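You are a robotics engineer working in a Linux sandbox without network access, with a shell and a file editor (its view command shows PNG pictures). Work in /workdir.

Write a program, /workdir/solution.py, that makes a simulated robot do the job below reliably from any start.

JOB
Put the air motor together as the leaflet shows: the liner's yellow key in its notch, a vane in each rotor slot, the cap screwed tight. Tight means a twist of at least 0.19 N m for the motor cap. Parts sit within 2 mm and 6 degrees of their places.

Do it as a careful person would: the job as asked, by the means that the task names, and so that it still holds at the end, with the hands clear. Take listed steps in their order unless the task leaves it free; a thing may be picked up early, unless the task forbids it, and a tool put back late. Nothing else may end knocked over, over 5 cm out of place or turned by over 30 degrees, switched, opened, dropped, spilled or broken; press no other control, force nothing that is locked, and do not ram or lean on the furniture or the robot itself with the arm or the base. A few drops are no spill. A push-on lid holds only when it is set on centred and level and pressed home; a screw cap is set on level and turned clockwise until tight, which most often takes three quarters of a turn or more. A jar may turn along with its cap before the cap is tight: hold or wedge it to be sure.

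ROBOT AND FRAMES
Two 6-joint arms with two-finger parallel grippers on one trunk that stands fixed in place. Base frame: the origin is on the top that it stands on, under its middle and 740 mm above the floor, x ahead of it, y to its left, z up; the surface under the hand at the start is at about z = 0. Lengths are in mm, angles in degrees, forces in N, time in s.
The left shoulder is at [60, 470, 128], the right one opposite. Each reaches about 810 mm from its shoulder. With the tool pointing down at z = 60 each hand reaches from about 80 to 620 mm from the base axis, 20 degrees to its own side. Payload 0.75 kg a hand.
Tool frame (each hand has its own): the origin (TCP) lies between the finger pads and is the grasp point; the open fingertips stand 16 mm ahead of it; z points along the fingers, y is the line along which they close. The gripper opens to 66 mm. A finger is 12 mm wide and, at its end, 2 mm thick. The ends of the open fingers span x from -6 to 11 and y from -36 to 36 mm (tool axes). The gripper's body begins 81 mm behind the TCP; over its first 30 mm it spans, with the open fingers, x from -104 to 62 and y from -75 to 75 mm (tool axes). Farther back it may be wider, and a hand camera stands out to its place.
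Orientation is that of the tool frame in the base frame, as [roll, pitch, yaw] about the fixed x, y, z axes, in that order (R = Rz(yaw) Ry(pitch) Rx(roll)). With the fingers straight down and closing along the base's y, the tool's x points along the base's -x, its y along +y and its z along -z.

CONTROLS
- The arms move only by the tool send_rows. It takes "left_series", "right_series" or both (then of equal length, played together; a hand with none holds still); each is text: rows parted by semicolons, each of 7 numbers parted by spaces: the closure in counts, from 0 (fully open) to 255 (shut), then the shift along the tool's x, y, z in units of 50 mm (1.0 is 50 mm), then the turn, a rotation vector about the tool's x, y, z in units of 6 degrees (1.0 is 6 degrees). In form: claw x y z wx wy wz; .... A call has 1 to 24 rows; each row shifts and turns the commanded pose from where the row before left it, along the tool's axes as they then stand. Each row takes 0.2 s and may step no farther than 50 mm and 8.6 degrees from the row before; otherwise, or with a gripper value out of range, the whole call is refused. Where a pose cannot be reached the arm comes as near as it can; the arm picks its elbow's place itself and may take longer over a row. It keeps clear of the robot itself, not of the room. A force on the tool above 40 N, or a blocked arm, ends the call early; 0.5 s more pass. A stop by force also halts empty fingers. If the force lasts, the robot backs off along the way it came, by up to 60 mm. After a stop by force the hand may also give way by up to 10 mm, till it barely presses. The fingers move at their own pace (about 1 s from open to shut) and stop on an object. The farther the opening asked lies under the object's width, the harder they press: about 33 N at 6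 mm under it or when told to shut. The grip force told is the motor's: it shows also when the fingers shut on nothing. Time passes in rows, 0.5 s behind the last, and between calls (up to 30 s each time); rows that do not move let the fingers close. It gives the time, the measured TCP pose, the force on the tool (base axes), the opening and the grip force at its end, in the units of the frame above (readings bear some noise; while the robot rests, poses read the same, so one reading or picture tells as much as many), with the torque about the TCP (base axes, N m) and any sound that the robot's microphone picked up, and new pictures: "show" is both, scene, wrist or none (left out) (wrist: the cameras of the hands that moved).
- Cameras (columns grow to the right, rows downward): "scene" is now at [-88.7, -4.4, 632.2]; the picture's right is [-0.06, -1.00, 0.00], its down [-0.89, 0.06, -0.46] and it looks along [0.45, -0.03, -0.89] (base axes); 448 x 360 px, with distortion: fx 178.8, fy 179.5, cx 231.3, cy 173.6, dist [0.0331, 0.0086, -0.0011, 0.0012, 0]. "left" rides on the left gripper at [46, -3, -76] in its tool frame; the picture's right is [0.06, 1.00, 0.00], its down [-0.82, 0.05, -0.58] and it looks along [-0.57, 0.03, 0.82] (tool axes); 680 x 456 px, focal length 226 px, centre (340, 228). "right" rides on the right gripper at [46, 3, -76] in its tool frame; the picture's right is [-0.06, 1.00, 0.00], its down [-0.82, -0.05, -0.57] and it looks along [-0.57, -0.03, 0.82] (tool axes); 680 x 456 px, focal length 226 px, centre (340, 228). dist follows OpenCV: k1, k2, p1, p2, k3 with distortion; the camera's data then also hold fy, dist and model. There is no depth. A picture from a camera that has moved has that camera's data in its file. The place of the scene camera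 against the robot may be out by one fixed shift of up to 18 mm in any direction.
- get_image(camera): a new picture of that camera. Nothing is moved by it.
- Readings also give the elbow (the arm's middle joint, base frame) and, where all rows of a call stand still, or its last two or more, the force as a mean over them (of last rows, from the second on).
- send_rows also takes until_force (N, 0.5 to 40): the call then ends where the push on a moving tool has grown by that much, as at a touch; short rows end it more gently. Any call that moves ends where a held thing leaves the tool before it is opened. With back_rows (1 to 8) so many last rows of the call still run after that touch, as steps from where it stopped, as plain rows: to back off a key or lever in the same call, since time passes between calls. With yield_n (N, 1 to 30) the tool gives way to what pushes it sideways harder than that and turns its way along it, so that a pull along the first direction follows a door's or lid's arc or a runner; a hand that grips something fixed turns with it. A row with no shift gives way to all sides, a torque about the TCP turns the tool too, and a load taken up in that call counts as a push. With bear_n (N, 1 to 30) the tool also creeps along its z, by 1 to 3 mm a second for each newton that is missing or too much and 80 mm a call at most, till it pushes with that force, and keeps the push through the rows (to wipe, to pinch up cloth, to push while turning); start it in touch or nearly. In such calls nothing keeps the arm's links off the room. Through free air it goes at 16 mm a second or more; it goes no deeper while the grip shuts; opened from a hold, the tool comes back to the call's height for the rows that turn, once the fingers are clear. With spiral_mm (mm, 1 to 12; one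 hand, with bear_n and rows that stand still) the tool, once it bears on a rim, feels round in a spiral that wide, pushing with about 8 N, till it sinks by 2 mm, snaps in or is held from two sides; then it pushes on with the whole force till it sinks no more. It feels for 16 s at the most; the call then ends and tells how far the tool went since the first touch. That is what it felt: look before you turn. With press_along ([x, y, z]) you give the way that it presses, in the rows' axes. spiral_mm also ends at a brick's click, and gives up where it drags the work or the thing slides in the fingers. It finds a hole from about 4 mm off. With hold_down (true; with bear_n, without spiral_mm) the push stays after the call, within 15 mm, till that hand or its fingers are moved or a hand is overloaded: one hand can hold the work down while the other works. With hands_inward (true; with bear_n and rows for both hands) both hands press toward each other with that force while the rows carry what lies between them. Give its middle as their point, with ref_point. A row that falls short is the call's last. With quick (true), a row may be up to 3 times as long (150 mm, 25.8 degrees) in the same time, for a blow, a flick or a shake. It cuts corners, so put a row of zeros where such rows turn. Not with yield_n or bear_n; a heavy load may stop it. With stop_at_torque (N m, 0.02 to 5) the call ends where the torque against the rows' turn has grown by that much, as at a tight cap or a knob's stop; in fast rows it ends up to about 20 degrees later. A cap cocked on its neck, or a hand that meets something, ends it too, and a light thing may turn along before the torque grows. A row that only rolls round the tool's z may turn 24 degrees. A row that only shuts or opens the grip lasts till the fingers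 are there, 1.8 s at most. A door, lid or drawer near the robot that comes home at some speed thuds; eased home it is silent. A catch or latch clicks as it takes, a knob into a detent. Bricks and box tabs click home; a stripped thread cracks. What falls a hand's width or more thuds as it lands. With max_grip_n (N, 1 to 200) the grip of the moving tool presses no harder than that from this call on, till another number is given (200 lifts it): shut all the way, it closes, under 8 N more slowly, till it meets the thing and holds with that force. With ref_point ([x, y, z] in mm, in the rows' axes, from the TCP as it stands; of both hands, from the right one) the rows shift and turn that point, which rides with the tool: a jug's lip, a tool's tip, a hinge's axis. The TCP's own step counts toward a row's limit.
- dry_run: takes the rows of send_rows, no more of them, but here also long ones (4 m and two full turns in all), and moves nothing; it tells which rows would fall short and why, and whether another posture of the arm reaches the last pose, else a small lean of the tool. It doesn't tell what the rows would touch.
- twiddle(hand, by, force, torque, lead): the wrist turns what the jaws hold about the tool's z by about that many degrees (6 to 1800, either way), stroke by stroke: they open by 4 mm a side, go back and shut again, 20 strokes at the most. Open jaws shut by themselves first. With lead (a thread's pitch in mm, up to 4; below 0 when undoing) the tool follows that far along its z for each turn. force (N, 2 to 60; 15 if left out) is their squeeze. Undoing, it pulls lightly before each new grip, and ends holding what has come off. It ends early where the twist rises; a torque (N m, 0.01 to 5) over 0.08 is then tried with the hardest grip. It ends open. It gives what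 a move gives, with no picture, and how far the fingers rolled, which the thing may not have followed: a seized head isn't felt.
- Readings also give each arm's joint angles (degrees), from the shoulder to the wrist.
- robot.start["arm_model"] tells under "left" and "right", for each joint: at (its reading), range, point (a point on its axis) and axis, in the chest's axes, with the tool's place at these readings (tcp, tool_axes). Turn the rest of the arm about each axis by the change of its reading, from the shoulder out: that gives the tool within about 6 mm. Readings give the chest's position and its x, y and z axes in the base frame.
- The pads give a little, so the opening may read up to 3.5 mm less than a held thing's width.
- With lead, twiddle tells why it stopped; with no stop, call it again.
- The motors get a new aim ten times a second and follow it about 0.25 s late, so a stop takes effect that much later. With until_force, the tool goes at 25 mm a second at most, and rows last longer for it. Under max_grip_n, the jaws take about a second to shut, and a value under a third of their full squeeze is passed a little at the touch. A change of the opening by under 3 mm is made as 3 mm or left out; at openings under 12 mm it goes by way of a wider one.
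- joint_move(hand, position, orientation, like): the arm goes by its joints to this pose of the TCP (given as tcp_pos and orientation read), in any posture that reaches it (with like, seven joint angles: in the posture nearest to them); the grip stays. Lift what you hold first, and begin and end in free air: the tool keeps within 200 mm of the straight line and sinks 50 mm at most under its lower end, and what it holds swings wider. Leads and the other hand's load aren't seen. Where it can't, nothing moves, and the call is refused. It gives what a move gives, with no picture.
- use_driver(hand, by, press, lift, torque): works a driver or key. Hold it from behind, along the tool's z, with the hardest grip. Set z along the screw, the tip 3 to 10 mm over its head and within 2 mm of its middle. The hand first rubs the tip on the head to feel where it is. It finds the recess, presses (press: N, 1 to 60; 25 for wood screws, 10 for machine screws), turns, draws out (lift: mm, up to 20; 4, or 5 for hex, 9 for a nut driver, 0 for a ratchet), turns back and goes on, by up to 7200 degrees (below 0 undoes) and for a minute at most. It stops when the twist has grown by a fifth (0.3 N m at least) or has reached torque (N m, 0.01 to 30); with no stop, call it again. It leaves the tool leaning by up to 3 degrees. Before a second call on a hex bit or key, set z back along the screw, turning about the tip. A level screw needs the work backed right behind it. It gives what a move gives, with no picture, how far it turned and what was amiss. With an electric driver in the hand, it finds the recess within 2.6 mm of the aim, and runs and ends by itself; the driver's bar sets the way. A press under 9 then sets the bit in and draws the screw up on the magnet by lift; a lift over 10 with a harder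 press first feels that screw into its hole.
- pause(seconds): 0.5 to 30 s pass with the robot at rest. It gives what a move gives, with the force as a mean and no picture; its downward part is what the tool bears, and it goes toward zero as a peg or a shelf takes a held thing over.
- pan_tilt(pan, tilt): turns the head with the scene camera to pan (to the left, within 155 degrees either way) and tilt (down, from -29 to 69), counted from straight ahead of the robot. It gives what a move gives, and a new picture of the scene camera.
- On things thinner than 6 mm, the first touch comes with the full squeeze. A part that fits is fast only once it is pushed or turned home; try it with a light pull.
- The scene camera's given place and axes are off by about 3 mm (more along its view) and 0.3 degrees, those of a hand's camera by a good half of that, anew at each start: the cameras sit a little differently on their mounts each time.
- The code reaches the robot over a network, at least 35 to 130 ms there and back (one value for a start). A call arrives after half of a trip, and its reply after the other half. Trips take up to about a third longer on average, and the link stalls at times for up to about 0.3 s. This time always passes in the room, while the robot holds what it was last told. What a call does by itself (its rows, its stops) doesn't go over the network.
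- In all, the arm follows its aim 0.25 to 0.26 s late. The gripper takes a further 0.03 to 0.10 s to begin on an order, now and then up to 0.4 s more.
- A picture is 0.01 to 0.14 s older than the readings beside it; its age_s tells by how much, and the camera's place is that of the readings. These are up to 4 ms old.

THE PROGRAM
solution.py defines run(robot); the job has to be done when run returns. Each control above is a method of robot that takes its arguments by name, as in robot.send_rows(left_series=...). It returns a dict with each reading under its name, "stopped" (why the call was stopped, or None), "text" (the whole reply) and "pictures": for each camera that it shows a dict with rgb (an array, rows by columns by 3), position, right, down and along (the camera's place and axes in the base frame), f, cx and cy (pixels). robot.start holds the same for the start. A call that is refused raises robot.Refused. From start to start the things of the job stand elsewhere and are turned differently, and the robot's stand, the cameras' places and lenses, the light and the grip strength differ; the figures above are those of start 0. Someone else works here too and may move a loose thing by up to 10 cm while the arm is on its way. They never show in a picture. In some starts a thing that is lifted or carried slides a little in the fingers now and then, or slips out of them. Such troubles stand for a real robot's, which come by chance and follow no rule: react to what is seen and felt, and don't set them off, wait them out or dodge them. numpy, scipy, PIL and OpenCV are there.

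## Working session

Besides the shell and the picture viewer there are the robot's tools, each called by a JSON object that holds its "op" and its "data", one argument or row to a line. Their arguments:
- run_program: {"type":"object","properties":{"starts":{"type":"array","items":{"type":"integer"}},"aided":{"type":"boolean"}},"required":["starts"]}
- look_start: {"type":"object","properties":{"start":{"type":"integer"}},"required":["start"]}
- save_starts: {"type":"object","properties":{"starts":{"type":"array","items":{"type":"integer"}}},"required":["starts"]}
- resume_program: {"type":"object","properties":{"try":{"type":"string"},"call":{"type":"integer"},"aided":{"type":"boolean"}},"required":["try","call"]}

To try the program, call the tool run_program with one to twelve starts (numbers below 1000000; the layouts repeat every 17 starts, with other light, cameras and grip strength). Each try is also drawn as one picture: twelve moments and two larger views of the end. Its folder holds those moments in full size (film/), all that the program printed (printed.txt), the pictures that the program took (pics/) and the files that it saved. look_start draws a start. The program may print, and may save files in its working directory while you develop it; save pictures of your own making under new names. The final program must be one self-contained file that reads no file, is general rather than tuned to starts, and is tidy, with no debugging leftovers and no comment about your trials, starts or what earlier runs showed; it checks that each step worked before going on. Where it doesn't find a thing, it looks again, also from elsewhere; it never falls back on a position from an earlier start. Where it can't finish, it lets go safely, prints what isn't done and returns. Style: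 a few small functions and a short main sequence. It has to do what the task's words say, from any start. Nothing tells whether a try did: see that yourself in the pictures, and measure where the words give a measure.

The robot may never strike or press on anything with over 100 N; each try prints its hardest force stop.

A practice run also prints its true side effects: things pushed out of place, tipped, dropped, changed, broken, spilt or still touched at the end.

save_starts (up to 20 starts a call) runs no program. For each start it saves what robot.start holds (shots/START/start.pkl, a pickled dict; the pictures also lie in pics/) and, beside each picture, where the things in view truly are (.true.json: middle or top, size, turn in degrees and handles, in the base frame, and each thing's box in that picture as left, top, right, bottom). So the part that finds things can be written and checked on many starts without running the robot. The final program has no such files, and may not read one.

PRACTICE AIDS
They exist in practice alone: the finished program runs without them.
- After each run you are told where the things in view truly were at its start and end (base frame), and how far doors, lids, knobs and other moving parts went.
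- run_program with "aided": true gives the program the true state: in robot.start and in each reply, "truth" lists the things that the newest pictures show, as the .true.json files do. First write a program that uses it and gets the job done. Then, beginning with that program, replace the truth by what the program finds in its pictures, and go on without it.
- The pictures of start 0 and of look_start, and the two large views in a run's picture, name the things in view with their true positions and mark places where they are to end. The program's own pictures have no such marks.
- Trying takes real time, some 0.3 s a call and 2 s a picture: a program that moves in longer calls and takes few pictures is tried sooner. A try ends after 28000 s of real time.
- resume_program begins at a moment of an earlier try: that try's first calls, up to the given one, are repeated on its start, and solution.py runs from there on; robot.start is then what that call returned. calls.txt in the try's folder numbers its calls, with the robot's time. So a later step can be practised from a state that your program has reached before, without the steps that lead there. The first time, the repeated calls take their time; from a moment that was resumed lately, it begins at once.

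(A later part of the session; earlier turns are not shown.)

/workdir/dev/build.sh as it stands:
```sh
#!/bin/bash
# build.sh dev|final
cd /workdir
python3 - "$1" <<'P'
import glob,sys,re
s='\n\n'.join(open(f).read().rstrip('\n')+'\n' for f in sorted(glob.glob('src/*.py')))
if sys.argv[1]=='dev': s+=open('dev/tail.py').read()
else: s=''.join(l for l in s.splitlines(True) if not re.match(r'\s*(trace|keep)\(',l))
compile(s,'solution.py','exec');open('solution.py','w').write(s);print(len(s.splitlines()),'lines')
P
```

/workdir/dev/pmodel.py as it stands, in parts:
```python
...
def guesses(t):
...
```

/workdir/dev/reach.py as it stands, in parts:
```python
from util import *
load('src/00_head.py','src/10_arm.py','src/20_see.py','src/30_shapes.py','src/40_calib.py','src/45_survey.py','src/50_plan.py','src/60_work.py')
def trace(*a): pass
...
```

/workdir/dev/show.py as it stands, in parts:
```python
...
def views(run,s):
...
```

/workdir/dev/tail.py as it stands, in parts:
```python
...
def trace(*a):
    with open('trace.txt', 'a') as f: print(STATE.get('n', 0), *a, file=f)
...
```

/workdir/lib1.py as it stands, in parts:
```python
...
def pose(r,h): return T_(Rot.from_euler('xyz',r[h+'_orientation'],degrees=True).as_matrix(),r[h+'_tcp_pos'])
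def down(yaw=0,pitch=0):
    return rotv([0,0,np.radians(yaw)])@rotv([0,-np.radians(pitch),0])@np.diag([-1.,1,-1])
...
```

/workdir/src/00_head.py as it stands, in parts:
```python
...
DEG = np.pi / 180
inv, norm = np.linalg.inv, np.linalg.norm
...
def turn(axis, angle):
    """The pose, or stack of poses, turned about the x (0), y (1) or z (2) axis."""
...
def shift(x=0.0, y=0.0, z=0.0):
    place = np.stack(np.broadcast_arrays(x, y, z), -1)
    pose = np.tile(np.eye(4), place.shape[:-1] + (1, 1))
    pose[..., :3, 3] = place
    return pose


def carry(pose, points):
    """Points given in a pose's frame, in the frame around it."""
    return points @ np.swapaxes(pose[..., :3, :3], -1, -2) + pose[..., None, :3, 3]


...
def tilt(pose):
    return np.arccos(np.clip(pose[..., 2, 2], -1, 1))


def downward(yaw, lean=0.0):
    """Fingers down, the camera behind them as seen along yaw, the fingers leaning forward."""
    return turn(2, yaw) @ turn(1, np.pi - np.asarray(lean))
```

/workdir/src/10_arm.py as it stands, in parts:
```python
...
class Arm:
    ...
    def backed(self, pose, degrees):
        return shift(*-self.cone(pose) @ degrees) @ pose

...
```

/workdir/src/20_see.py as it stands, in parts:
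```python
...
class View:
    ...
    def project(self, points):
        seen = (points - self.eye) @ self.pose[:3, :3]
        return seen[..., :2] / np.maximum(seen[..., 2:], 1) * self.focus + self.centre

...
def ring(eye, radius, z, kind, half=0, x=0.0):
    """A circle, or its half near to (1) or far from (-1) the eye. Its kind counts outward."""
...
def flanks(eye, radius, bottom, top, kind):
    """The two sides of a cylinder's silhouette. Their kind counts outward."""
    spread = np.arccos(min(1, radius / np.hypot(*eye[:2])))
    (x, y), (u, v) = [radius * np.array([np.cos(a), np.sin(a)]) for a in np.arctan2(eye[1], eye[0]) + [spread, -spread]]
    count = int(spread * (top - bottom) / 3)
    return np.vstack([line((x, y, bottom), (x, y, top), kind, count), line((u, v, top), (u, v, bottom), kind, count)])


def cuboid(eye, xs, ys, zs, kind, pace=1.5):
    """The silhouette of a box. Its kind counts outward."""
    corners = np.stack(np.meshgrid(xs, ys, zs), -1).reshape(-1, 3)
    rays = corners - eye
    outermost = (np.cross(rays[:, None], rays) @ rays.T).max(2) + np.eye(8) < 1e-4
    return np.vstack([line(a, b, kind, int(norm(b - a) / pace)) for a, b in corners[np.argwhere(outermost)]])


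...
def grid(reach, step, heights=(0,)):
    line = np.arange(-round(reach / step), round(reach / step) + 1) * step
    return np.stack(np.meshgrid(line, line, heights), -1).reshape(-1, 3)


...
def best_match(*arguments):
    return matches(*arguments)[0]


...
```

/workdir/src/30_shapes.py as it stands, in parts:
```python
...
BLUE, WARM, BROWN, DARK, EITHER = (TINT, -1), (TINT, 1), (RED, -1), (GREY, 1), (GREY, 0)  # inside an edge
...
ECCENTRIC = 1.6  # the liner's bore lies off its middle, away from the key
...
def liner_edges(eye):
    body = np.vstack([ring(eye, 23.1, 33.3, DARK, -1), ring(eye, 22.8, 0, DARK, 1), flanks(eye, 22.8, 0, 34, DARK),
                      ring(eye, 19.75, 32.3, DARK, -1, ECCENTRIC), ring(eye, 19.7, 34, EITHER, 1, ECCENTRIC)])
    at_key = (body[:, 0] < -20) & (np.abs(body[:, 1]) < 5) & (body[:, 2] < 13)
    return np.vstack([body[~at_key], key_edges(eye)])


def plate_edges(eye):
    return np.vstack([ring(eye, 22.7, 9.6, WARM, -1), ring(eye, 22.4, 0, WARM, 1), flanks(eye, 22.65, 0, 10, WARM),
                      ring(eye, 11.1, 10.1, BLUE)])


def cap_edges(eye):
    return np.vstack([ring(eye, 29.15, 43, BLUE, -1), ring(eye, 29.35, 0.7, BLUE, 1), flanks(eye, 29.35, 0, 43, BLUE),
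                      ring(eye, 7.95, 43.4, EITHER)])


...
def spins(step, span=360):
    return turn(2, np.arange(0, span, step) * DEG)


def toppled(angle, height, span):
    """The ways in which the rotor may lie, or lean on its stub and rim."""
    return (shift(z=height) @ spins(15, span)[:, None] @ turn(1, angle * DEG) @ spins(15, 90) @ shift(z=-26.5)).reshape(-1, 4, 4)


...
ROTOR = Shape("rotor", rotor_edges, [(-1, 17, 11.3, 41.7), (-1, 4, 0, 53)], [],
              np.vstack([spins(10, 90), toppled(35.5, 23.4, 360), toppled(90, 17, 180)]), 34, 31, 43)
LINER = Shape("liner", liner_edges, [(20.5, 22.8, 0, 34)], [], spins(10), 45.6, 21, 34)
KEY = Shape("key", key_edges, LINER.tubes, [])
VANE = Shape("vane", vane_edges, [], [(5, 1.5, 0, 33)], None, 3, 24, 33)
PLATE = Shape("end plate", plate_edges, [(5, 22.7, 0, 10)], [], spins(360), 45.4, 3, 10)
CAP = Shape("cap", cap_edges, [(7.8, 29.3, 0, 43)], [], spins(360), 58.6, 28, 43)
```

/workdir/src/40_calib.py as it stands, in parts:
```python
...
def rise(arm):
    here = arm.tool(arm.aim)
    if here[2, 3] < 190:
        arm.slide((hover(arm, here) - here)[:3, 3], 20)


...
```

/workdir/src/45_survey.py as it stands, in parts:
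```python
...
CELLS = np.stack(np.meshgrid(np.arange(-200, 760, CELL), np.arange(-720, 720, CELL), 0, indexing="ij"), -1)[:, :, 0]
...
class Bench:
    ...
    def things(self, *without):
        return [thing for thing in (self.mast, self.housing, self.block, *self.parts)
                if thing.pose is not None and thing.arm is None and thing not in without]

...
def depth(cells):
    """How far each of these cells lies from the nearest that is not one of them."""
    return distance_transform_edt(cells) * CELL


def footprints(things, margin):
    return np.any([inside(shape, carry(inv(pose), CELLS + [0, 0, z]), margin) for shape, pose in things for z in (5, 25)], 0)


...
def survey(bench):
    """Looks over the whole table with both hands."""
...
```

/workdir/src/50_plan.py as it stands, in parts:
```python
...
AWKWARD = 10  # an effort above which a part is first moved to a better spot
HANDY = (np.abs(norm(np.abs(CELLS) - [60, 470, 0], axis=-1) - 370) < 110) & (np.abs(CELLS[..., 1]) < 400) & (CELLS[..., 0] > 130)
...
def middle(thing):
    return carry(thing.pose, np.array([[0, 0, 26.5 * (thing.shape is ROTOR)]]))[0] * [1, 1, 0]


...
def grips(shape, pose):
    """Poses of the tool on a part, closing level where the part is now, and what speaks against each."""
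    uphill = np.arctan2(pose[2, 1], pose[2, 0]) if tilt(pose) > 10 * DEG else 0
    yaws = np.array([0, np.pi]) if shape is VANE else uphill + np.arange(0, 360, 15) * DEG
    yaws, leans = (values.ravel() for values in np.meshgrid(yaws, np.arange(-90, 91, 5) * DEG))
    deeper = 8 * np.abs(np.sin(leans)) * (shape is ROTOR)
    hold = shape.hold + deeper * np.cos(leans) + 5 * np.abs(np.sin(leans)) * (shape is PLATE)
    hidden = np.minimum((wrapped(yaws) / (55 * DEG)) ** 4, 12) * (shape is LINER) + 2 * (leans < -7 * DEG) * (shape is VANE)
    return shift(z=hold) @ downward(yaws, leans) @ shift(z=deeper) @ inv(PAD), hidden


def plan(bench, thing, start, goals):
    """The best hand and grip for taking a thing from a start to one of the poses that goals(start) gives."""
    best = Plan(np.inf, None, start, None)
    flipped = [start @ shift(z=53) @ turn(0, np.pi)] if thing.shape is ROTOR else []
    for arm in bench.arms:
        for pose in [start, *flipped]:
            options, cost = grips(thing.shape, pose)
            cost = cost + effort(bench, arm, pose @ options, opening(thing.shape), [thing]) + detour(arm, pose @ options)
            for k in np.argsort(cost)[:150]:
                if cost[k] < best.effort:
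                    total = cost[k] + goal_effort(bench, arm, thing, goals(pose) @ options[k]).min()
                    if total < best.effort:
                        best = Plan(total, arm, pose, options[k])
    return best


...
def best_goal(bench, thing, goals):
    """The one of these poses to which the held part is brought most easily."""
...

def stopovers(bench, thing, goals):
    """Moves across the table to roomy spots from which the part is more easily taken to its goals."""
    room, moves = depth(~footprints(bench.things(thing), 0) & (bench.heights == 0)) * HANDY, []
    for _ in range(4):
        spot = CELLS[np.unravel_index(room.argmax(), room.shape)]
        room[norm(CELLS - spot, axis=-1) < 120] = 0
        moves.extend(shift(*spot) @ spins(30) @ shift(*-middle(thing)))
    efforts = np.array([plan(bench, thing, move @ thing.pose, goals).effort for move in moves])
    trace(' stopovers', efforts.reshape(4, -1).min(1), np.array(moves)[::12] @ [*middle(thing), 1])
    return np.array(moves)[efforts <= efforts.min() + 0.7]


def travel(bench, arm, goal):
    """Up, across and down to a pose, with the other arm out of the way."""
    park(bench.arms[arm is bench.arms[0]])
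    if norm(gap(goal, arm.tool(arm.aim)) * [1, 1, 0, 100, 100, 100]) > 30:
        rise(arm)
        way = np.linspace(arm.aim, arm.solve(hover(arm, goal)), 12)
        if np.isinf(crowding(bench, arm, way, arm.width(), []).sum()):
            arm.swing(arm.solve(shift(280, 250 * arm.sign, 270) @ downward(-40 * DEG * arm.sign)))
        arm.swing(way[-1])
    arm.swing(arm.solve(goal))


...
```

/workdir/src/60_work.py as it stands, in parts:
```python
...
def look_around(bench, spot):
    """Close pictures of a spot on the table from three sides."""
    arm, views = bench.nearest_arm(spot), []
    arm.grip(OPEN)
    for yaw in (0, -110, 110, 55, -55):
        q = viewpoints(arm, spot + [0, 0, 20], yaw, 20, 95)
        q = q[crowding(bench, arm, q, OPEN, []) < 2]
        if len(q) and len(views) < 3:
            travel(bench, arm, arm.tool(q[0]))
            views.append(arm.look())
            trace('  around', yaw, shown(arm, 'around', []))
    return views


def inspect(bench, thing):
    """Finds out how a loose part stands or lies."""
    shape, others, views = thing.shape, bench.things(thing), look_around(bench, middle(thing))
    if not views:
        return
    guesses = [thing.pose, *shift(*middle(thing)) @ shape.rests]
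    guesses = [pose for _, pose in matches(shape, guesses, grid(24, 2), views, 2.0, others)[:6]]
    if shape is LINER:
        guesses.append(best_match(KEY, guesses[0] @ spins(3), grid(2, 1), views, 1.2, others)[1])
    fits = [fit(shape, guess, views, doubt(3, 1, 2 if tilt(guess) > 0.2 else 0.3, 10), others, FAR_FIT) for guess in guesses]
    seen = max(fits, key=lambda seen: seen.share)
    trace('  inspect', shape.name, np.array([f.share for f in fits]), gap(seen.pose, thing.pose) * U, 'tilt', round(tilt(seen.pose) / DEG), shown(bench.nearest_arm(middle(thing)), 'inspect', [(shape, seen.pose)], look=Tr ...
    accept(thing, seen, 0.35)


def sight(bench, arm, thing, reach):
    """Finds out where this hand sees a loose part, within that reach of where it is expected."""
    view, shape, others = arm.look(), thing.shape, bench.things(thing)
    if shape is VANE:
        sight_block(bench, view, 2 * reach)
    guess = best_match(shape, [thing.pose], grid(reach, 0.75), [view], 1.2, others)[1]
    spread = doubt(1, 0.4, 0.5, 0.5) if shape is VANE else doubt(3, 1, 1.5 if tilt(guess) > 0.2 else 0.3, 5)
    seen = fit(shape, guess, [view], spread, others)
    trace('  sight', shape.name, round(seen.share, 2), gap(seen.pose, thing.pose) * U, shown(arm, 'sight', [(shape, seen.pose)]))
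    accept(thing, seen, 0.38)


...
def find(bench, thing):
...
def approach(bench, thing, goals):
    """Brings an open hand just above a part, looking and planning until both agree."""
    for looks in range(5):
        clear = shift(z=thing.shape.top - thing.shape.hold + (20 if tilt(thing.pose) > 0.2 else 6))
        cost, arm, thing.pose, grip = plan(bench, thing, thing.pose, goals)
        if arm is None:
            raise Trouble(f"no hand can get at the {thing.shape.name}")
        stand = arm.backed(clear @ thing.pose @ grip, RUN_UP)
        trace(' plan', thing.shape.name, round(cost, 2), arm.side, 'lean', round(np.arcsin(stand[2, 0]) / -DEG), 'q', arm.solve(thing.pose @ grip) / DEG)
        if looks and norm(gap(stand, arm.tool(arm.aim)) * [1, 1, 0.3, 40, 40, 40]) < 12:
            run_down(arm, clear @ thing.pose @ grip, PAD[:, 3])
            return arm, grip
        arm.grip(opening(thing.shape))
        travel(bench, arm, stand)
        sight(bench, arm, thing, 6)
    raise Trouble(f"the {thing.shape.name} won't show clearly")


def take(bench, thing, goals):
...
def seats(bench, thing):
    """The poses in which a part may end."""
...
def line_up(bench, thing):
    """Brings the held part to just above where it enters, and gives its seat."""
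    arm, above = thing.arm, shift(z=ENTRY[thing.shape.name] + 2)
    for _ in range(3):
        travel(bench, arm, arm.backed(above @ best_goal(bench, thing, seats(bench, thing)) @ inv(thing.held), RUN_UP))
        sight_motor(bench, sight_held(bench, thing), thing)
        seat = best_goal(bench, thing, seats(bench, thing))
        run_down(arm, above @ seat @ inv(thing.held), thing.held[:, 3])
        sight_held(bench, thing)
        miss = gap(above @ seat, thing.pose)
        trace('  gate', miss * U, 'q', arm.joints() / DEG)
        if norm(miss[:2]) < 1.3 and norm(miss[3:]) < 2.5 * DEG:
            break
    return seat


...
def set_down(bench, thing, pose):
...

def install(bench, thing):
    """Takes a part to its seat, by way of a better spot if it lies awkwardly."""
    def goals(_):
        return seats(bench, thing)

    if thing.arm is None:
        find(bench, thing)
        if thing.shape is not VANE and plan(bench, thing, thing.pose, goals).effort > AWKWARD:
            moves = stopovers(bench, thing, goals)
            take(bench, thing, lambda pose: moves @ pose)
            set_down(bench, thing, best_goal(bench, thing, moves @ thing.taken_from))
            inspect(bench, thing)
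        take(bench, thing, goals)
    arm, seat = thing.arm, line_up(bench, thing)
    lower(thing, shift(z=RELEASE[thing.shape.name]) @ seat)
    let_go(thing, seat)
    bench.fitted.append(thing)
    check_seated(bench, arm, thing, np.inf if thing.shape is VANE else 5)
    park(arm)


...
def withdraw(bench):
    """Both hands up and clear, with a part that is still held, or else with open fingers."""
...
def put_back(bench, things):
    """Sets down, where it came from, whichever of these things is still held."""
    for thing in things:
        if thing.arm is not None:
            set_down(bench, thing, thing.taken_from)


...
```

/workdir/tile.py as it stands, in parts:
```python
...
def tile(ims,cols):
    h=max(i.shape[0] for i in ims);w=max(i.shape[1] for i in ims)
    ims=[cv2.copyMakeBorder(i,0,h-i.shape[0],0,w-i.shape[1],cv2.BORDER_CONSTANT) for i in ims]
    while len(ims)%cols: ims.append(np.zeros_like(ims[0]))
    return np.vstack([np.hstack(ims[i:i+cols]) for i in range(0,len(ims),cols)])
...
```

```bash
cd /workdir; cp -r src dev/src_026; python3 - <<'E'
def sub(f,a,b):
    s=open(f).read(); assert s.count(a)==1,(f,a,s.count(a)); open(f,'w').write(s.replace(a,b))
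# seeing
sub('src/20_see.py','''def cuboid(''','''def drum(eye, bottom, top, kind):
    """The silhouette of a cylinder, from the radius and height of its two rims. Its kind counts outward."""
    return np.vstack([ring(eye, *top, kind, np.sign(top[1] - eye[2])), ring(eye, *bottom, kind, np.sign(eye[2] - bottom[1])),
                      flanks(eye, (bottom[0] + top[0]) / 2, bottom[1], top[1], kind)])


def cuboid(''')
sub('src/30_shapes.py','''    body = np.vstack([ring(eye, 23.1, 33.3, DARK, -1), ring(eye, 22.8, 0, DARK, 1), flanks(eye, 22.8, 0, 34, DARK),
                      ring(eye, 19.75, 32.3, DARK, -1, ECCENTRIC), ring(eye, 19.7, 34, EITHER, 1, ECCENTRIC)])
''','''    up = np.sign(eye[2] - 17)
    body = np.vstack([drum(eye, (22.7, 0), (23.0, 33.4), DARK), ring(eye, 19.75, 17 + 15.3 * up, DARK, -1, ECCENTRIC),
                      ring(eye, 19.7, 17 + 17 * up, EITHER, 1, ECCENTRIC)])
''')
sub('src/30_shapes.py','''    return np.vstack([ring(eye, 22.7, 9.6, WARM, -1), ring(eye, 22.4, 0, WARM, 1), flanks(eye, 22.65, 0, 10, WARM),
                      ring(eye, 11.1, 10.1, BLUE)])
''','''    face = ring(eye, 11.1, 10.1, BLUE) if eye[2] > 5 else ring(eye, 5, 0, BLUE)
    return np.vstack([drum(eye, (22.45, 0), (22.7, 9.6), WARM), face])
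''')
sub('src/30_shapes.py','''    return np.vstack([ring(eye, 29.15, 43, BLUE, -1), ring(eye, 29.35, 0.7, BLUE, 1), flanks(eye, 29.35, 0, 43, BLUE),
                      ring(eye, 7.95, 43.4, EITHER)])
''','''    face = ring(eye, 7.95, 43.4, EITHER) if eye[2] > 21 else ring(eye, 26.3, 0, EITHER)
    return np.vstack([drum(eye, (29.4, 0.7), (29.2, 43), BLUE), face])
''')
sub('src/30_shapes.py','''def toppled(angle, height, span):
    """The ways in which the rotor may lie, or lean on its stub and rim."""
    return (shift(z=height) @ spins(15, span)[:, None] @ turn(1, angle * DEG) @ spins(15, 90) @ shift(z=-26.5)).reshape(-1, 4, 4)
''','''def tipped(angle, height, length, yaws=spins(15), rolls=np.eye(4)):
    """The ways in which a part may rest, tipped by this angle and with its middle at this height."""
    return (shift(z=height) @ yaws[:, None] @ turn(1, angle * DEG) @ rolls @ shift(z=-length / 2)).reshape(-1, 4, 4)


def resting(width, length, yaws):
    """Upright, upside down and on its side."""
    return np.vstack([yaws, tipped(180, length / 2, length, yaws), tipped(90, width / 2, length)])


def centre(shape):
    return np.array([0, 0, max(tube[3] for tube in shape.tubes) / 2])


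def turned_over(shape):
    return shift(*2 * centre(shape)) @ turn(0, np.pi)
''')
sub('src/30_shapes.py','''              np.vstack([spins(10, 90), toppled(35.5, 23.4, 360), toppled(90, 17, 180)]), 34, 31, 43)''',
'''              np.vstack([spins(10, 90), tipped(35.5, 23.4, 53, rolls=spins(15, 90)),
                         tipped(90, 17, 53, spins(15, 180), spins(15, 90))]), 34, 31, 43)''')
sub('src/30_shapes.py',"[], spins(10), 45.6","[], resting(45.6, 34, spins(10)), 45.6")
sub('src/30_shapes.py',"[], spins(360), 45.4","[], resting(45.4, 10, spins(360)), 45.4")
sub('src/30_shapes.py',"[], spins(360), 58.6","[], resting(58.6, 43, spins(360)), 58.6")
# planning
sub('src/50_plan.py',"    return carry(thing.pose, np.array([[0, 0, 26.5 * (thing.shape is ROTOR)]]))[0] * [1, 1, 0]",
'''    """The spot on the table under a part's middle."""
    return carry(thing.pose, centre(thing.shape)[None])[0] * [1, 1, 0]''')
sub('src/30_shapes.py',"for tube in shape.tubes) / 2","for tube in shape.tubes + shape.boxes) / 2")
sub('src/30_shapes.py',"max(tube[3] for tube in","max(solid[3] for solid in")
sub('src/50_plan.py','''    uphill = np.arctan2(pose[2, 1], pose[2, 0]) if tilt(pose) > 10 * DEG else 0
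''','''    upper_end = turned_over(shape) if tilt(pose) > 150 * DEG else np.eye(4)
    uphill = np.arctan2(pose[2, 1], pose[2, 0]) if np.sin(tilt(pose)) > 0.2 else 0
''')
sub('src/50_plan.py',"* (shape is ROTOR)\n    hold","* (shape is not VANE)\n    hold")
sub('src/50_plan.py',"return shift(z=hold) @ downward","return upper_end @ shift(z=hold) @ downward")
sub('src/50_plan.py',"[start @ shift(z=53) @ turn(0, np.pi)]","[start @ turned_over(ROTOR)]")
sub('src/50_plan.py',"np.argsort(cost)[:150]","np.argsort(cost)")
sub('src/50_plan.py','''def stopovers(bench, thing, goals):
    """Moves across the table to roomy spots from which the part is more easily taken to its goals."""
    room, moves = depth(~footprints(bench.things(thing), 0) & (bench.heights == 0)) * HANDY, []
    for _ in range(4):
        spot = CELLS[np.unravel_index(room.argmax(), room.shape)]
        room[norm(CELLS - spot, axis=-1) < 120] = 0
        moves.extend(shift(*spot) @ spins(30) @ shift(*-middle(thing)))
    efforts''','''def roomy_spots(bench, thing):
    """Poses on the table at which a part can be set down, turned every way."""
    room, poses = depth(~footprints(bench.things(thing), 0) & (bench.heights == 0)) * HANDY, []
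    for _ in range(4):
        spot = CELLS[np.unravel_index(room.argmax(), room.shape)]
        room[norm(CELLS - spot, axis=-1) < 120] = 0
        poses.extend(shift(*spot) @ spins(30))
    return np.array(poses)


def stopovers(bench, thing, goals):
    """Moves across the table after which the part is more easily taken to its goals."""
    moves = roomy_spots(bench, thing) @ shift(*-middle(thing))
    efforts''')
sub('src/50_plan.py',"return np.array(moves)[efforts","return moves[efforts")
# work
sub('src/60_work.py',"best_match(KEY, guesses[0] @ spins(3), grid(2, 1), views, 1.2, others)[1])","best_match(KEY, guesses[0] @ np.vstack([spins(3), turned_over(LINER) @ spins(3)]), grid(2, 1), views, 1.2, others)[1])")
sub('src/60_work.py',"2 if tilt(guess) > 0.2 else 0.3","2 if aslant(guess) else 0.3")
sub('src/60_work.py',"1.5 if tilt(guess) > 0.2 else 0.3","1.5 if aslant(guess) else 0.3")
sub('src/60_work.py',"shift(z=thing.shape.top - thing.shape.hold + (20 if tilt(thing.pose) > 0.2 else 6))","shift(z=thing.shape.width / 2 + 15 if aslant(thing.pose) else thing.shape.top - thing.shape.hold + 6)")
sub('src/50_plan.py',"if np.sin(tilt(pose)) > 0.2 else 0","if aslant(pose) else 0")
sub('src/00_head.py','''def downward(''','''def aslant(pose):
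    return np.sin(tilt(pose)) > 0.2


def downward(''')
sub('src/60_work.py','''            break
    return seat''','''            break
        rise(arm)
    return seat''')
s=open('src/60_work.py').read()
a=s.index('def install(');b=s.index('    arm, seat = thing.arm, line_up')
s=s[:a]+'''def fetch(bench, thing, goals):
    """Takes a part for one of these goals, by way of a better spot if it lies awkwardly."""
    if thing.shape is not VANE and plan(bench, thing, thing.pose, lambda _: goals).effort > AWKWARD:
        moves = stopovers(bench, thing, lambda _: goals)
        take(bench, thing, lambda pose: moves @ pose)
        set_down(bench, thing, best_goal(bench, thing, moves @ thing.taken_from))
        inspect(bench, thing)
    take(bench, thing, lambda _: goals)


def tip(bench, thing, angle):
    """Sets a part down tipped by this angle: upright, on its side or upside down."""
    length = 2 * centre(thing.shape)[2]
    rests = tipped(angle, (thing.shape.width if angle == 90 else length) / 2, length, roomy_spots(bench, thing), spins(15))
    fetch(bench, thing, rests)
    set_down(bench, thing, best_goal(bench, thing, rests))
    inspect(bench, thing)


def install(bench, thing):
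    """Takes a part to its seat. One that has fallen over is first stood up, by quarter turns."""
    if thing.arm is None:
        find(bench, thing)
        for _ in range(4):
            if thing.shape is not ROTOR and tilt(thing.pose) > 45 * DEG:
                tip(bench, thing, 0 if aslant(thing.pose) else 90)
        fetch(bench, thing, seats(bench, thing))
'''+s[b:]
open('src/60_work.py','w').write(s)
E
grep -n "for _ in range(3):" -A12 src/60_work.py | head -16; python3 dev/reach.py 2>&1 | tail -20; cat dev/util.py
```

```text
194:    for _ in range(3):
195-        travel(bench, arm, arm.backed(above @ best_goal(bench, thing, seats(bench, thing)) @ inv(thing.held), RUN_UP))
196-        sight_motor(bench, sight_held(bench, thing), thing)
197-        seat = best_goal(bench, thing, seats(bench, thing))
198-        run_down(arm, above @ seat @ inv(thing.held), thing.held[:, 3])
199-        sight_held(bench, thing)
200-        miss = gap(above @ seat, thing.pose)
201-        trace('  gate', miss * U, 'q', arm.joints() / DEG)
202-        if norm(miss[:2]) < 1.3 and norm(miss[3:]) < 2.5 * DEG:
203-            break
204-        rise(arm)
205-    return seat
206-
0 [342. -52.] 0.5r0 1.1r10 3.3l25 3.1l25 4.2l25 2.3l20 0.5r0 0.6r5 1.8
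1 [338.  52.] 0.5l0 2.0l-10 0.7l0 0.7l0 0.6l0 0.6l0 2.0r20 2.0r20 1.2
2 [286.   0.] 1.3r15 1.3r5 3.1l15 0.9l5 0.7l0 0.9l5 0.6r5 0.6r5 0.7
3 [286.  -4.] 0.6l5 3.9l10 0.9l5 0.9l5 0.7l5 0.7l5 0.6r5 0.6r5 0.6
4 [ 190. -100.] 0.5r0 0.7r0 1.4r-5 2.0l15 2.6l20 2.7l20 0.6r0 1.9r0 1.7
5 [186.  52.] 0.5l0 1.0r10 1.2l10 0.7l0 0.7l0 0.7l0 0.6l5 1.4l-10 0.6
6 [286. -44.] 1.2l10 2.8r10 1.4l10 1.7l15 1.9l15 2.3l15 0.5r0 0.5r0 1.7
7 [342. -56.] 2.1l20 1.2r0 1.8r15 2.6l20 4.6l30 3.4l25 0.5r0 0.9r10 2.1
8 [142.   0.] 0.5l0 1.2r0 0.7l0 1.7l0 0.7l-5 1.6l0 0.5r0 0.5r0 0.6
9 [246.   0.] 0.6r0 0.8l0 0.6l0 0.6l0 0.7l0 0.6l5 0.5r0 0.6r0 0.7
10 [230.   0.] 0.5l0 1.7l0 0.7l0 0.7l0 0.7l0 0.7l0 0.9l-5 0.5r0 0.6
11 [234.  48.] 0.5l0 1.6r10 0.7l0 0.7l0 0.7l0 0.8l0 0.9r10 0.9l10 0.9
12 [238.   0.] 0.5l0 4.6l0 0.7l0 0.6l0 0.6l0 0.6l0 0.5r0 0.5r0 0.5
13 [338.  48.] 0.5l0 1.2l10 0.7l5 0.6l0 0.7l0 0.6l0 1.9r20 1.9r20 0.9
14 [242.  56.] 0.5l0 2.9r25 0.8l5 0.7l0 0.7l0 0.7l0 1.2r10 1.2l10 1.1
15 [242. -96.] 1.2r15 0.7r5 5.8r-25 3.1r20 4.4l30 2.4l20 0.8r0 0.5r0 1.7
16 [294. -96.] [relay 0.7r [ 132. -216.    0.]] 7.2l45 0.6r0 5.9l35 4.2l30 4.7l30 3.2l25 0.5r0 0.5r0 6.6
import sys,pickle,json,glob,time
sys.path.insert(0,'/workdir')
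from tile import tile
def load(*files):
    g=sys._getframe(1).f_globals
    for f in files: exec(compile(open('/workdir/'+f).read(),f,'exec'),g)
    g['np'].set_printoptions(precision=2,suppress=True,linewidth=220)
class Fake:
    def __init__(s,start): s.start=start
def draw(view,items,box=None,scale=3,rgb=None,label='',G=None):
    import numpy as np,cv2
    g=G or sys._getframe(1).f_globals
    pts=[]
    for shape,pose,others in items:
        rows=g['visible_edges'](shape,pose,view,others);P=g['carry'](pose,rows[:,:3]);sp,n=view.normals(P,rows[:,3:6]@pose[:3,:3].T)
        ok=view.free[view.pixels(sp)]>0
        if ok.any():
            o,st=view.seek(sp[ok],n[ok],rows[ok,6:],1.5);pts.append(np.c_[sp[ok],(st>.025)&(np.abs(o)<.9)])
    pts=np.vstack(pts) if pts else np.zeros((0,3))
    if rgb is None: rgb=view.rgb
    if box is None or len(box)==2:
        w,h=box or (200,150);c=(pts[:,:2].min(0)+pts[:,:2].max(0))/2 if len(pts) else np.array([340,150])
        box=(int(np.clip(c[0]-w/2,0,rgb.shape[1]-w)),int(np.clip(c[1]-h/2,0,rgb.shape[0]-h)),w,h)
    x,y,w,h=box
    im=cv2.resize((255*(rgb[y:y+h,x:x+w,::-1]/255.)**.8).astype(np.uint8),None,fx=scale,fy=scale,interpolation=cv2.INTER_CUBIC)
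    for u,v,k in pts: cv2.circle(im,tuple(np.int32(((np.array([u-x,v-y])+.5)*scale-.5)*8)),8,(0,255,0) if k else (0,0,255),-1,16,3)
    cv2.putText(im,label,(4,14),0,.5,(0,255,255),1);return im
```

```bash
cd /workdir; python3 - <<'E'
def sub(f,a,b):
    s=open(f).read(); assert s.count(a)==1,(f,a,s.count(a)); open(f,'w').write(s.replace(a,b))
sub('src/60_work.py','''            break
        rise(arm)
    return seat''','''            break
    return seat''')
sub('src/60_work.py','''    for _ in range(3):
        travel(bench, arm, arm.backed(above''','''    for _ in range(3):
        rise(arm)
        travel(bench, arm, arm.backed(above''')
sub('dev/build.sh',"if sys.argv[1]=='dev': s+=open('dev/tail.py').read()","if sys.argv[1]!='final': s+=open('dev/tail.py').read()+(open('dev/'+sys.argv[1]+'.py').read() if sys.argv[1]!='dev' else '')")
E
cat > dev/sab.py <<'E'

_calibrate = calibrate
def calibrate(bench):
    _calibrate(bench)
    rng = np.random.default_rng(int(bench.robot.start['pictures']['scene']['rgb'].sum()))
    for thing in (bench.plate, bench.liner, bench.cap):
        try:
            trace('SAB', thing.shape.name, 90)
            find(bench, thing); tip(bench, thing, 90)
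            if rng.random() < 0.7:
                trace('SAB', thing.shape.name, 180)
                thing.pose = thing.pose @ turned_over(thing.shape); tip(bench, thing, 0)
        except Trouble as t:
            trace('TROUBLE SAB', t); withdraw(bench); put_back(bench, [thing])
    for thing in bench.parts: thing.pose = None; thing.misses = []
    trace('SAB over')
    survey(bench)
    raise SystemError('enough')
E
dev/build.sh sab
```

```text
1414 lines
```

{"op": "run_program", "data": {
  "starts": [111,112,116],
  "aided": true
}}

```text
start 111: the program crashed; ended at 384 s after 285 calls; force stops 0; side effects: none; picture: runs/027_start111/film.png
truly, at the start (base frame, mm): slotted rotor middle [132.0, 3.0, 27.0], turned -15.0 degrees; rotor vane middle [327.0, 285.0, 21.0], turned -3.0 degrees; rotor vane middle [326.0, 249.0, 21.0], turned -3.0 degrees; rotor vane middle [324.0, 213.0, 21.0], turned -3.0 degrees; rotor vane middle [322.0, 177.0, 21.0], turned -3.0 degrees; cylinder liner middle [214.0, 181.0, 17.0], turned 126.0 degrees; brass end plate middle [226.0, -345.0, 5.0], turned -38.0 degrees; motor cap middle [94.0, -146.0, 22.0], turned -67.0 degrees; vane block middle [326.0, 265.0, 8.0], turned -93.0 degrees; leaflet middle [607.0, 57.0, 133.0], turned -89.0 degrees
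truly, at the end (base frame, mm): slotted rotor middle [132.0, 3.0, 27.0], turned -15.0 degrees; rotor vane middle [327.0, 285.0, 21.0], turned -3.0 degrees; rotor vane middle [326.0, 249.0, 21.0], turned -3.0 degrees; rotor vane middle [322.0, 177.0, 21.0], turned -3.0 degrees; cylinder liner middle [214.0, 181.0, 17.0], turned 126.0 degrees; brass end plate middle [376.0, -332.0, 23.0], turned -59.0 degrees; motor cap middle [93.0, -146.0, 22.0], turned -67.0 degrees; vane block middle [326.0, 265.0, 8.0], turned -93.0 degrees; notebook middle [575.0, 480.0, 7.0], turned -84.0 degrees; torch middle [615.0, -470.0, 22.0], turned -105.0 degrees
Traceback (most recent call last):
  File "solution.py", line 1392, in run
    try: _run(Counted(robot))
         ~~~~^^^^^^^^^^^^^^^^
  File "solution.py", line 1355, in run
    while steps and insist(bench, *steps[0][1:]):
                    ~~~~~~^^^^^^^^^^^^^^^^^^^^^^
  File "solution.py", line 1342, in insist
    step(bench, *arguments)
    ~~~~^^^^^^^^^^^^^^^^^^^
  File "solution.py", line 1414, in calibrate
    raise SystemError('enough')
SystemError: enough

start 112: the program crashed; ended at 862 s after 660 calls; force stops 0; side effects: none; picture: runs/027_start112/film.png
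truly, at the start (base frame, mm): slotted rotor middle [334.0, 109.0, 27.0], turned -27.0 degrees; cylinder liner middle [138.0, 21.0, 17.0], turned 159.0 degrees; brass end plate middle [332.0, 8.0, 5.0], turned -1.0 degrees; motor cap middle [113.0, -235.0, 22.0], turned -28.0 degrees; torch middle [615.0, -470.0, 22.0], turned -105.0 degrees; vane block middle [115.0, 258.0, 8.0], turned -99.0 degrees; notebook middle [575.0, 480.0, 7.0], turned -84.0 degrees
truly, at the end (base frame, mm): slotted rotor middle [334.0, 109.0, 27.0], turned -27.0 degrees; rotor vane middle [118.0, 278.0, 21.0], turned -9.0 degrees; rotor vane middle [101.0, 171.0, 21.0], turned -9.0 degrees; cylinder liner middle [255.0, 219.0, 17.0], turned 136.0 degrees; brass end plate middle [489.0, -335.0, 5.0], turned -37.0 degrees; motor cap middle [174.0, -225.0, 22.0], turned -43.0 degrees; vane block middle [115.0, 258.0, 8.0], turned -99.0 degrees; notebook middle [575.0, 480.0, 7.0], turned -84.0 degrees; torch middle [615.0, -470.0, 22.0], turned -105.0 degrees
Traceback (most recent call last):
  File "solution.py", line 1392, in run
    try: _run(Counted(robot))
         ~~~~^^^^^^^^^^^^^^^^
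  File "solution.py", line 1355, in run
    while steps and insist(bench, *steps[0][1:]):
                    ~~~~~~^^^^^^^^^^^^^^^^^^^^^^
  File "solution.py", line 1342, in insist
    step(bench, *arguments)
    ~~~~^^^^^^^^^^^^^^^^^^^
  File "solution.py", line 1414, in calibrate
    raise SystemError('enough')
SystemError: enough

start 116: the program crashed; ended at 541 s after 441 calls; force stops 0; side effects: none; picture: runs/027_start116/film.png
truly, at the start (base frame, mm): slotted rotor middle [375.0, 217.0, 27.0], turned 169.0 degrees; cylinder liner middle [102.0, -71.0, 17.0], turned 54.0 degrees; brass end plate middle [258.0, -217.0, 5.0], turned -113.0 degrees; motor cap middle [322.0, -48.0, 22.0], turned 145.0 degrees; leaflet middle [552.0, 117.0, 133.0], turned -81.0 degrees; vane block middle [124.0, 229.0, 8.0], turned -94.0 degrees
truly, at the end (base frame, mm): slotted rotor middle [375.0, 217.0, 27.0], turned 169.0 degrees; rotor vane middle [121.0, 177.0, 21.0], turned -4.0 degrees; rotor vane middle [119.0, 142.0, 21.0], turned -4.0 degrees; cylinder liner middle [100.0, -70.0, 17.0], turned 54.0 degrees; brass end plate middle [310.0, -343.0, 5.0], turned 75.0 degrees; motor cap middle [456.0, -251.0, 22.0], turned -5.0 degrees; vane block middle [124.0, 229.0, 8.0], turned -94.0 degrees; notebook middle [575.0, 530.0, 7.0], turned -84.0 degrees; torch middle [615.0, -420.0, 22.0], turned -105.0 degrees; leaflet middle [552.0, 117.0, 133.0], turned -81.0 degrees
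Traceback (most recent call last):
  File "solution.py", line 1392, in run
    try: _run(Counted(robot))
         ~~~~^^^^^^^^^^^^^^^^
  File "solution.py", line 1355, in run
    while steps and insist(bench, *steps[0][1:]):
                    ~~~~~~^^^^^^^^^^^^^^^^^^^^^^
  File "solution.py", line 1342, in insist
    step(bench, *arguments)
    ~~~~^^^^^^^^^^^^^^^^^^^
  File "solution.py", line 1414, in calibrate
    raise SystemError('enough')
SystemError: enough
```

```bash
cd /workdir; for s in 111 112 116; do echo == $s; grep -E "SAB|TROUBLE|inspect|plan|held|pick_out|still|WIGGLE|grip" runs/027_start$s/trace.txt | sed 's/  */ /g' | cut -c1-150 | awk '{k=$2; if(k=="plan"&&p=="plan")next; p=k; print}' | head -60; done
```

```text
== 111
31 SAB end plate 90
50 pick_out cap 0.91 [ 95. -145. 0.] 0 0
50 pick_out end plate 0.97 [ 221. -350. 0.] 0 0
50 pick_out vane block 0.95 [332. 262. 0.] 176 0
50 pick_out liner 0.68 [220. 177. 0.] -140 0
50 pick_out rotor 0.47 [135. 31.39 1.83] -12 36
63 inspect end plate [0.93 0.93 0.64 0.18 0.17 0.2 ] [ 0.02 2.62 -0.71 -0.02 0.04 -0.03] tilt 0 T[226, -345, 5] y-38 t0
63 plan end plate 7.54 right lean 50 q [ 4.4 12.42 137.8 34.23 70.15 -155.78]
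78 grip 45.0 26.0 [-0.92 0.81 0.8 -0.16 -0.18 0.1 ]
85 held end plate 0.97 [ 1.85 -0.04 3.67 -0.01 -2.2 0.24] w 45.0 T[228, -344, 30] y-38 t2
89 held end plate 0.97 [ 0.39 -0.05 -0.23 0.01 0.3 -0.12] w 45.0 T[383, -337, 95] y-48 t91
126 inspect end plate [0.74 0.73 0.72 0.73 0.73 0.64] [ 8.65 3.24 -0.41 -82.72 144.15 68.84] tilt 90 T[376, -332, 23] y-59 t90
126 SAB liner 90
148 still cap 0.91
148 still end plate 0.65
148 still vane block 0.95
148 still liner 0.69
148 still rotor 0.46
148 pick_out rotor 0.51 [133. 3. 0.] 70 0
161 inspect liner [0.91 0.91 0.91 0.81 0.81 0.91 0.91] [-2.35 1.65 0.04 0.01 0. -3.87] tilt 0 T[214, 181, 17] y126 t0
161 plan liner 7.32 left lean -40 q [-84.47 15.24 121.52 43.26 66.12 48.19]
166 TROUBLE SAB the liner is not where it was
176 SAB cap 90
196 still cap 0.92
196 still end plate 0.66
196 still vane block 0.95
196 pick_out liner 0.57 [219. 177. 0.] -140 0
196 still rotor 0.48
196 pick_out rotor 0.47 [132. 3. 0.] 70 0
210 inspect cap [0.9 0.9 0.57 0.17 0.2 0.21] [ 0.51 0.99 -0.11 -0.02 0.13 -0.01] tilt 0 T[94, -146, 22] y-67 t0
210 plan cap 7.41 right lean 50 q [ 61.58 22.01 113.6 40.32 76.89 -140.46]
229 grip 58.0 26.0 [-1.12 -0.2 -1. -0.32 -0.34 0.01]
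237 held cap 0.94 [-0.17 -0.16 0.47 0.02 -0.75 -0.23] w 58.0 T[94, -144, 50] y-66 t0
239 TROUBLE SAB the right arm refused a move: it found no way there; nothing moved
243 held cap 0.9 [-1.82 0.23 4.89 -0.02 -3.07 0.46] w 58.0 T[103, -139, 81] y-67 t3
266 SAB over
285 pick_out cap 0.91 [ 92. -145. 0.] 0 0
285 pick_out end plate 0.66 [ 376.33 -332.5 22.7 ] -150 90
285 still vane block 0.96
285 pick_out liner 0.71 [216. 180. 0.] -150 0
285 pick_out rotor 0.49 [135. 33.39 1.83] -12 36
== 112
31 SAB end plate 90
50 pick_out cap 0.96 [ 112. -236. 0.] 0 0
50 pick_out end plate 0.96 [332. 8. 0.] 0 0
50 pick_out vane block 0.92 [115. 259. 0.] 172 0
50 pick_out liner 0.86 [136. 19. 0.] -120 0
50 pick_out rotor 0.5 [333. 109. 0.] 60 0
63 inspect end plate [0.92 0.92 0.64 0.14 0.16 0.15] [-0.79 -1.4 -0.52 -0.01 0.09 -0.02] tilt 0 T[332, 8, 5] y-1 t0
63 plan end plate 8.36 right lean 50 q [ 46.19 34.66 95.27 70.45 43.37 -109.51]
80 grip 45.4 33.1 [-1.45 -0.37 -0.24 -0.38 0.25 0.19]
87 held end plate 0.95 [-0.27 -0.24 0.66 0.01 -0.32 -0.15] w 45.4 T[332, 10, 29] y0 t1
91 held end plate 0.96 [ 0.11 0.04 0.95 -0.01 0.68 0.14] w 45.1 T[328, -290, 91] y-60 t91
126 inspect end plate [0.78 0.77 0.73 0.72 0.51 0.73] [ 6.28 7.19 0.01 71.52 -123.6 -109.58] tilt 90 T[315, -285, 23] y-60 t90
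126 SAB end plate 180
126 plan end plate 7.46 right lean -40 q [34.24 31.6 93.07 3.07 94.27 3.69]
149 grip 45.0 33.0 [-0.63 1.04 0.4 -0.21 0.43 -0.09]
158 held end plate 0.91 [-0.23 -0.19 0.03 0.01 -0.32 -0.1 ] w 45.0 T[315, -284, 52] y-60 t90
161 TROUBLE SAB the right arm was stopped: stopped (right hand): the held thing left the tool; the commanded pose is now the measured one
167 SAB liner 90
187 still cap 0.96
187 pick_out end plate 0.96 [ 487. -338. 0.] 0 0
187 still vane block 0.91
187 still liner 0.83
187 still rotor 0.42
187 pick_out rotor 0.5 [333. 109. 0.] 60 0
202 inspect liner [0.81 0.81 0.81 0.82 0.57 0.56 0.81] [ 0.05 -1.81 -1.03 0.08 -0.04 7.92] tilt 0 T[138, 21, 17] y159 t0
202 plan liner 8.44 left lean 50 q [-66.06 17.7 123.83 -91.28 33.65 125.27]
221 grip 45.1 32.4 [ 0.75 -0.08 0.49 0.42 -0.1 -1.12]
231 held liner 0.79 [-0.62 0.11 0.13 -0.17 -0.53 -0.31] w 45.1 T[140, 17, 49] y159 t1
235 held liner 0.73 [-0.44 0. -0.34 0.07 -1.43 0.17] w 45.1 T[327, 304, 93] y-120 t91
273 inspect liner [0.68 0.68 0.64 0.61 0.43 0.26 0.68] [-1.46 1.26 -0.19 -1.59 -1.41 -0.45] tilt 88 T[322, 318, 24] y-120 t90
273 SAB liner 180
273 plan liner 12.54 left lean 2 q [-30.17 1.93 128.82 0.39 47.49 -0.18]
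296 grip 45.0 33.0 [ 0.51 0.22 -0.51 0.27 0.71 -0. ]
304 held liner 0.54 [ 0.5 0.12 -0.9 -0.07 0.08 0.14] w 45.0 T[324, 318, 54] y-120 t90
308 held liner 0.55 [-0.08 0. 0.02 0. -0.1 0.03] w 45.0 T[326, 309, 81] y-150 t90
343 inspect liner [0.8 0.74 0.46 0.28 0.53 0.53 0.82] [ -11.63 32.73 0.79 -21.25 -12.72 -177.84] tilt 90 T[329, 320, 24] y-149 t90
343 plan liner 8.78 left lean -35 q [-37.95 25.95 100.75 12.38 86.29 16.68]
367 grip 45.4 33.0 [ 0.32 1.39 -0.48 0.92 0.31 0.09]
376 held liner 0.74 [ 0.41 0.06 -0.28 0.18 -0.09 -0.14] w 45.4 T[331, 321, 54] y-149 t90
380 held liner 0.78 [ 0.51 -0.11 1.29 0.61 2.52 0.37] w 45.4 T[267, 206, 66] y135 t4
413 inspect liner [0.89 0.89 0.89 0.89 0.76 0.78 0.88] [ 1.48 0.95 -0.01 -0.03 -0.08 1.49] tilt 0 T[255, 219, 17] y136 t0
413 SAB cap 90
429 inspect cap [0.95 0.95 0.58 0.16 0.17 0.25] [-0.66 0.29 -0.46 -0.03 0.01 0.03] tilt 0 T[113, -235, 22] y-28 t0
429 plan cap 7.14 left lean 50 q [-84.61 50.65 59.73 -11.51 20.37 14.21]
449 grip 58.0 32.2 [ 1.11 -1.05 0.88 0.8 0.2 -0.3 ]
459 held cap 0.83 [-0.42 0.07 0.43 0.03 -0.85 -0.43] w 58.0 T[115, -236, 47] y-28 t0
463 held cap 0.87 [ 0.09 0.04 0.12 -0.06 0.12 0.7 ] w 58.0 T[322, 372, 95] y60 t91
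498 inspect cap [0.76 0.76 0.7 0.37 0.52 0.6 ] [ -0.9 1.28 0.22 -78.07 44.79 -0.07] tilt 90 T[315, 386, 30] y60 t90
498 SAB cap 180
498 plan cap 0.55 left lean 0 q [-18.16 -4.1 134.61 0.34 49.55 11.3 ]
521 grip 57.8 33.5 [-0.52 1.37 0.87 0.12 0.1 0.11]
529 held cap 0.6 [ 0.12 0.06 -0.53 -0. -0.33 0.14] w 57.8 T[319, 385, 59] y59 t89
533 held cap 0.62 [-0.02 0.02 0.01 -0. -0.22 0.09] w 57.8 T[319, 378, 85] y31 t90
566 inspect cap [0.79 0.62 0.62 0.77 0.62 0.57] [ -22.43 38.89 0.1 0. -0.01 -179.18] tilt 90 T[316, 386, 29] y30 t90
566 plan cap 7.14 left lean -40 q [-32.46 22.13 108.98 17.16 86.47 19.26]
591 grip 57.8 32.8 [ 0.04 1.5 1.02 -2.27 -1.09 0.38]
600 held cap 0.59 [ 1.29 0.18 3.32 -0.01 2.27 0.1 ] w 57.8 T[318, 384, 62] y30 t90
604 held cap 0.79 [ 0.02 -0.14 -2.8 0.01 -8.99 -0.65] w 57.8 T[166, -225, 95] y-43 t8
639 inspect cap [0.94 0.93 0.58 0.22 0.24 0.2 ] [ 0.14 -1.37 -0.57 0.04 -0.02 0.02] tilt 0 T[174, -225, 22] y-43 t0
639 SAB over
== 116
31 SAB end plate 90
50 pick_out cap 0.75 [320. -42. 0.] 0 0
50 pick_out end plate 0.97 [ 253. -214. 0.] 0 0
50 pick_out vane block 0.91 [120. 234. 0.] 176 0
50 pick_out liner 0.61 [102. -63. 0.] 120 0
50 pick_out rotor 0.48 [368. 220. 0.] 80 0
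63 inspect end plate [0.86 0.86 0.54 0.19 0.19 0.14] [ 1.17 0.13 -0.7 -0.01 0.01 0.04] tilt 0 T[258, -217, 5] y-113 t0
63 plan end plate 7.42 right lean 50 q [ 28.96 24.97 114.72 38.65 75.84 -145.89]
80 grip 45.1 33.2 [-1.13 0.56 0.11 -0.08 -0.16 -0.23]
90 held end plate 0.89 [-0.92 -0.07 1.38 -0.01 -0.07 0.13] w 45.1 T[260, -215, 35] y-113 t1
94 held end plate 0.93 [-1.01 -0.09 3.17 0.05 -1.95 -0.57] w 45.1 T[378, -315, 90] y120 t89
131 inspect end plate [0.71 0.67 0.64 0.63 0.7 0.38] [ 7.9 6.08 -0.19 -87.17 150.19 46.53] tilt 90 T[371, -307, 23] y119 t90
131 SAB end plate 180
131 plan end plate 7.39 right lean -40 q [29.73 37.78 82.01 -4.04 99.09 -1.51]
154 grip 45.1 32.6 [-1.42 0.39 -0.9 -0.54 0.81 -0.31]
164 held end plate 0.93 [ 0.54 -0.25 0.07 0.02 -0.32 -0.21] w 45.1 T[372, -304, 55] y119 t89
165 TROUBLE SAB the right arm was stopped: stopped in row 5 (right hand): the held thing left the tool; the commanded pose is now the measured one
172 SAB liner 90
192 still cap 0.77
192 pick_out end plate 0.97 [ 307. -339. 0.] 0 0
192 still vane block 0.95
192 still liner 0.48
192 pick_out liner 0.74 [ 93. -72. 34.] 140 180
192 still rotor 0.48
192 pick_out rotor 0.49 [370. 221. 0.] 80 0
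206 inspect liner [0.85 0.85 0.58 0.54 0.59 0.53 0.85] [ 2.48 3.89 -34.42 142.55 -109.68 0.05] tilt 0 T[102, -71, 17] y54 t0
206 plan liner 7.36 right lean 50 q [ 62.88 25.33 109.98 51.89 66.44 -131.06]
224 grip 45.2 32.8 [-1.35 0.79 -1.18 -0.4 0.06 3.3 ]
234 held liner 0.77 [-0.24 -0.15 0.23 0.04 -0.26 -0.33] w 45.2 T[101, -70, 49] y54 t1
236 TROUBLE SAB the right arm refused a move: it found no way there; nothing moved
240 held liner 0.57 [ 2.07 0.16 4.34 -0.28 -3.53 0.44] w 45.2 T[116, -65, 74] y54 t4
262 SAB cap 90
276 inspect cap [0.81 0.81 0.5 0.22 0.13 0.14] [-2.69 -2.05 -0.42 0.02 0.18 0.1 ] tilt 0 T[322, -48, 22] y145 t0
276 plan cap 7.29 right lean 50 q [ 42.08 45.31 70.38 43.41 85.9 -121.49]
295 grip 58.0 32.6 [-0.55 1. 0.24 -0.74 0.2 -0.2 ]
305 held cap 0.75 [-0.2 -0.22 0.41 -0.01 -0.76 0.12] w 58.0 T[324, -45, 51] y145 t1
309 held cap 0.83 [-3.66 0.46 6.06 -0.02 -9.36 0.64] w 58.0 T[251, -180, 97] y2 t81
345 inspect cap [0.78 0.77 0.68 0.58 0.73 0.51] [-2.74 2.93 -0.34 -0.14 0.25 -0.25] tilt 90 T[238, -176, 30] y-61 t90
345 SAB cap 180
345 plan cap 7.5 right lean -40 q [ 79.06 -1.39 145.4 -79.81 28.42 -64.81]
368 grip 58.1 32.9 [-0.61 0.14 0.7 0.17 -0.22 -0.26]
377 held cap 0.56 [ 0.12 -0.11 -0.52 0.01 -0.21 -0.11] w 58.2 T[239, -173, 61] y-60 t90
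381 held cap 0.55 [ 0.65 -0.04 -1.14 0.01 0.77 -0.11] w 58.2 T[469, -248, 78] y-6 t179
420 inspect cap [0.68 0.68 0.69 0.18 0.18 0.19] [ -0.03 0.92 0.77 -0. -0.07 -135.01] tilt 0 T[456, -251, 22] y-5 t180
420 SAB over
441 pick_out cap 0.86 [ 451. -247. 43.] 180 180
441 pick_out end plate 0.96 [ 305. -337. 0.] 0 0
441 still vane block 0.95
441 pick_out liner 0.56 [102. -60. 0.] 110 0
441 pick_out rotor 0.49 [368. 220. 0.] 80 0
```

```bash
cd /workdir; cat > dev/crops.py <<'E'
# crops.py run start n0 n1 [start n0 n1 ...]: the 'around' pictures of an inspection, cropped at the part
from show import *
ims=[];a=sys.argv[2:]
for s,n in zip(a[::2],a[1::2]):
    H,V=views(sys.argv[1],s);n=int(n);it=[v for v in V if v.n==n and v.name=='inspect'][0].items[0]
    for v in [v for v in V if n-16<=v.n<n and v.name=='around'][-3:]:
        c=v.project(carry(it[1],centre(it[0])[None]))[0];x,y=int(np.clip(c[0]-70,0,540)),int(np.clip(c[1]-55,0,346))
        ims.append(cv2.resize((255*(v.rgb[y:y+110,x:x+140,::-1]/255.)**.7).astype(np.uint8),None,fx=2.4,fy=2.4,interpolation=cv2.INTER_CUBIC))
cv2.imwrite('view/a.png',tile(ims,3))
E
python3 dev/crops.py 027 116 420 116 131 112 273 112 498
```

```text
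(no output)
```

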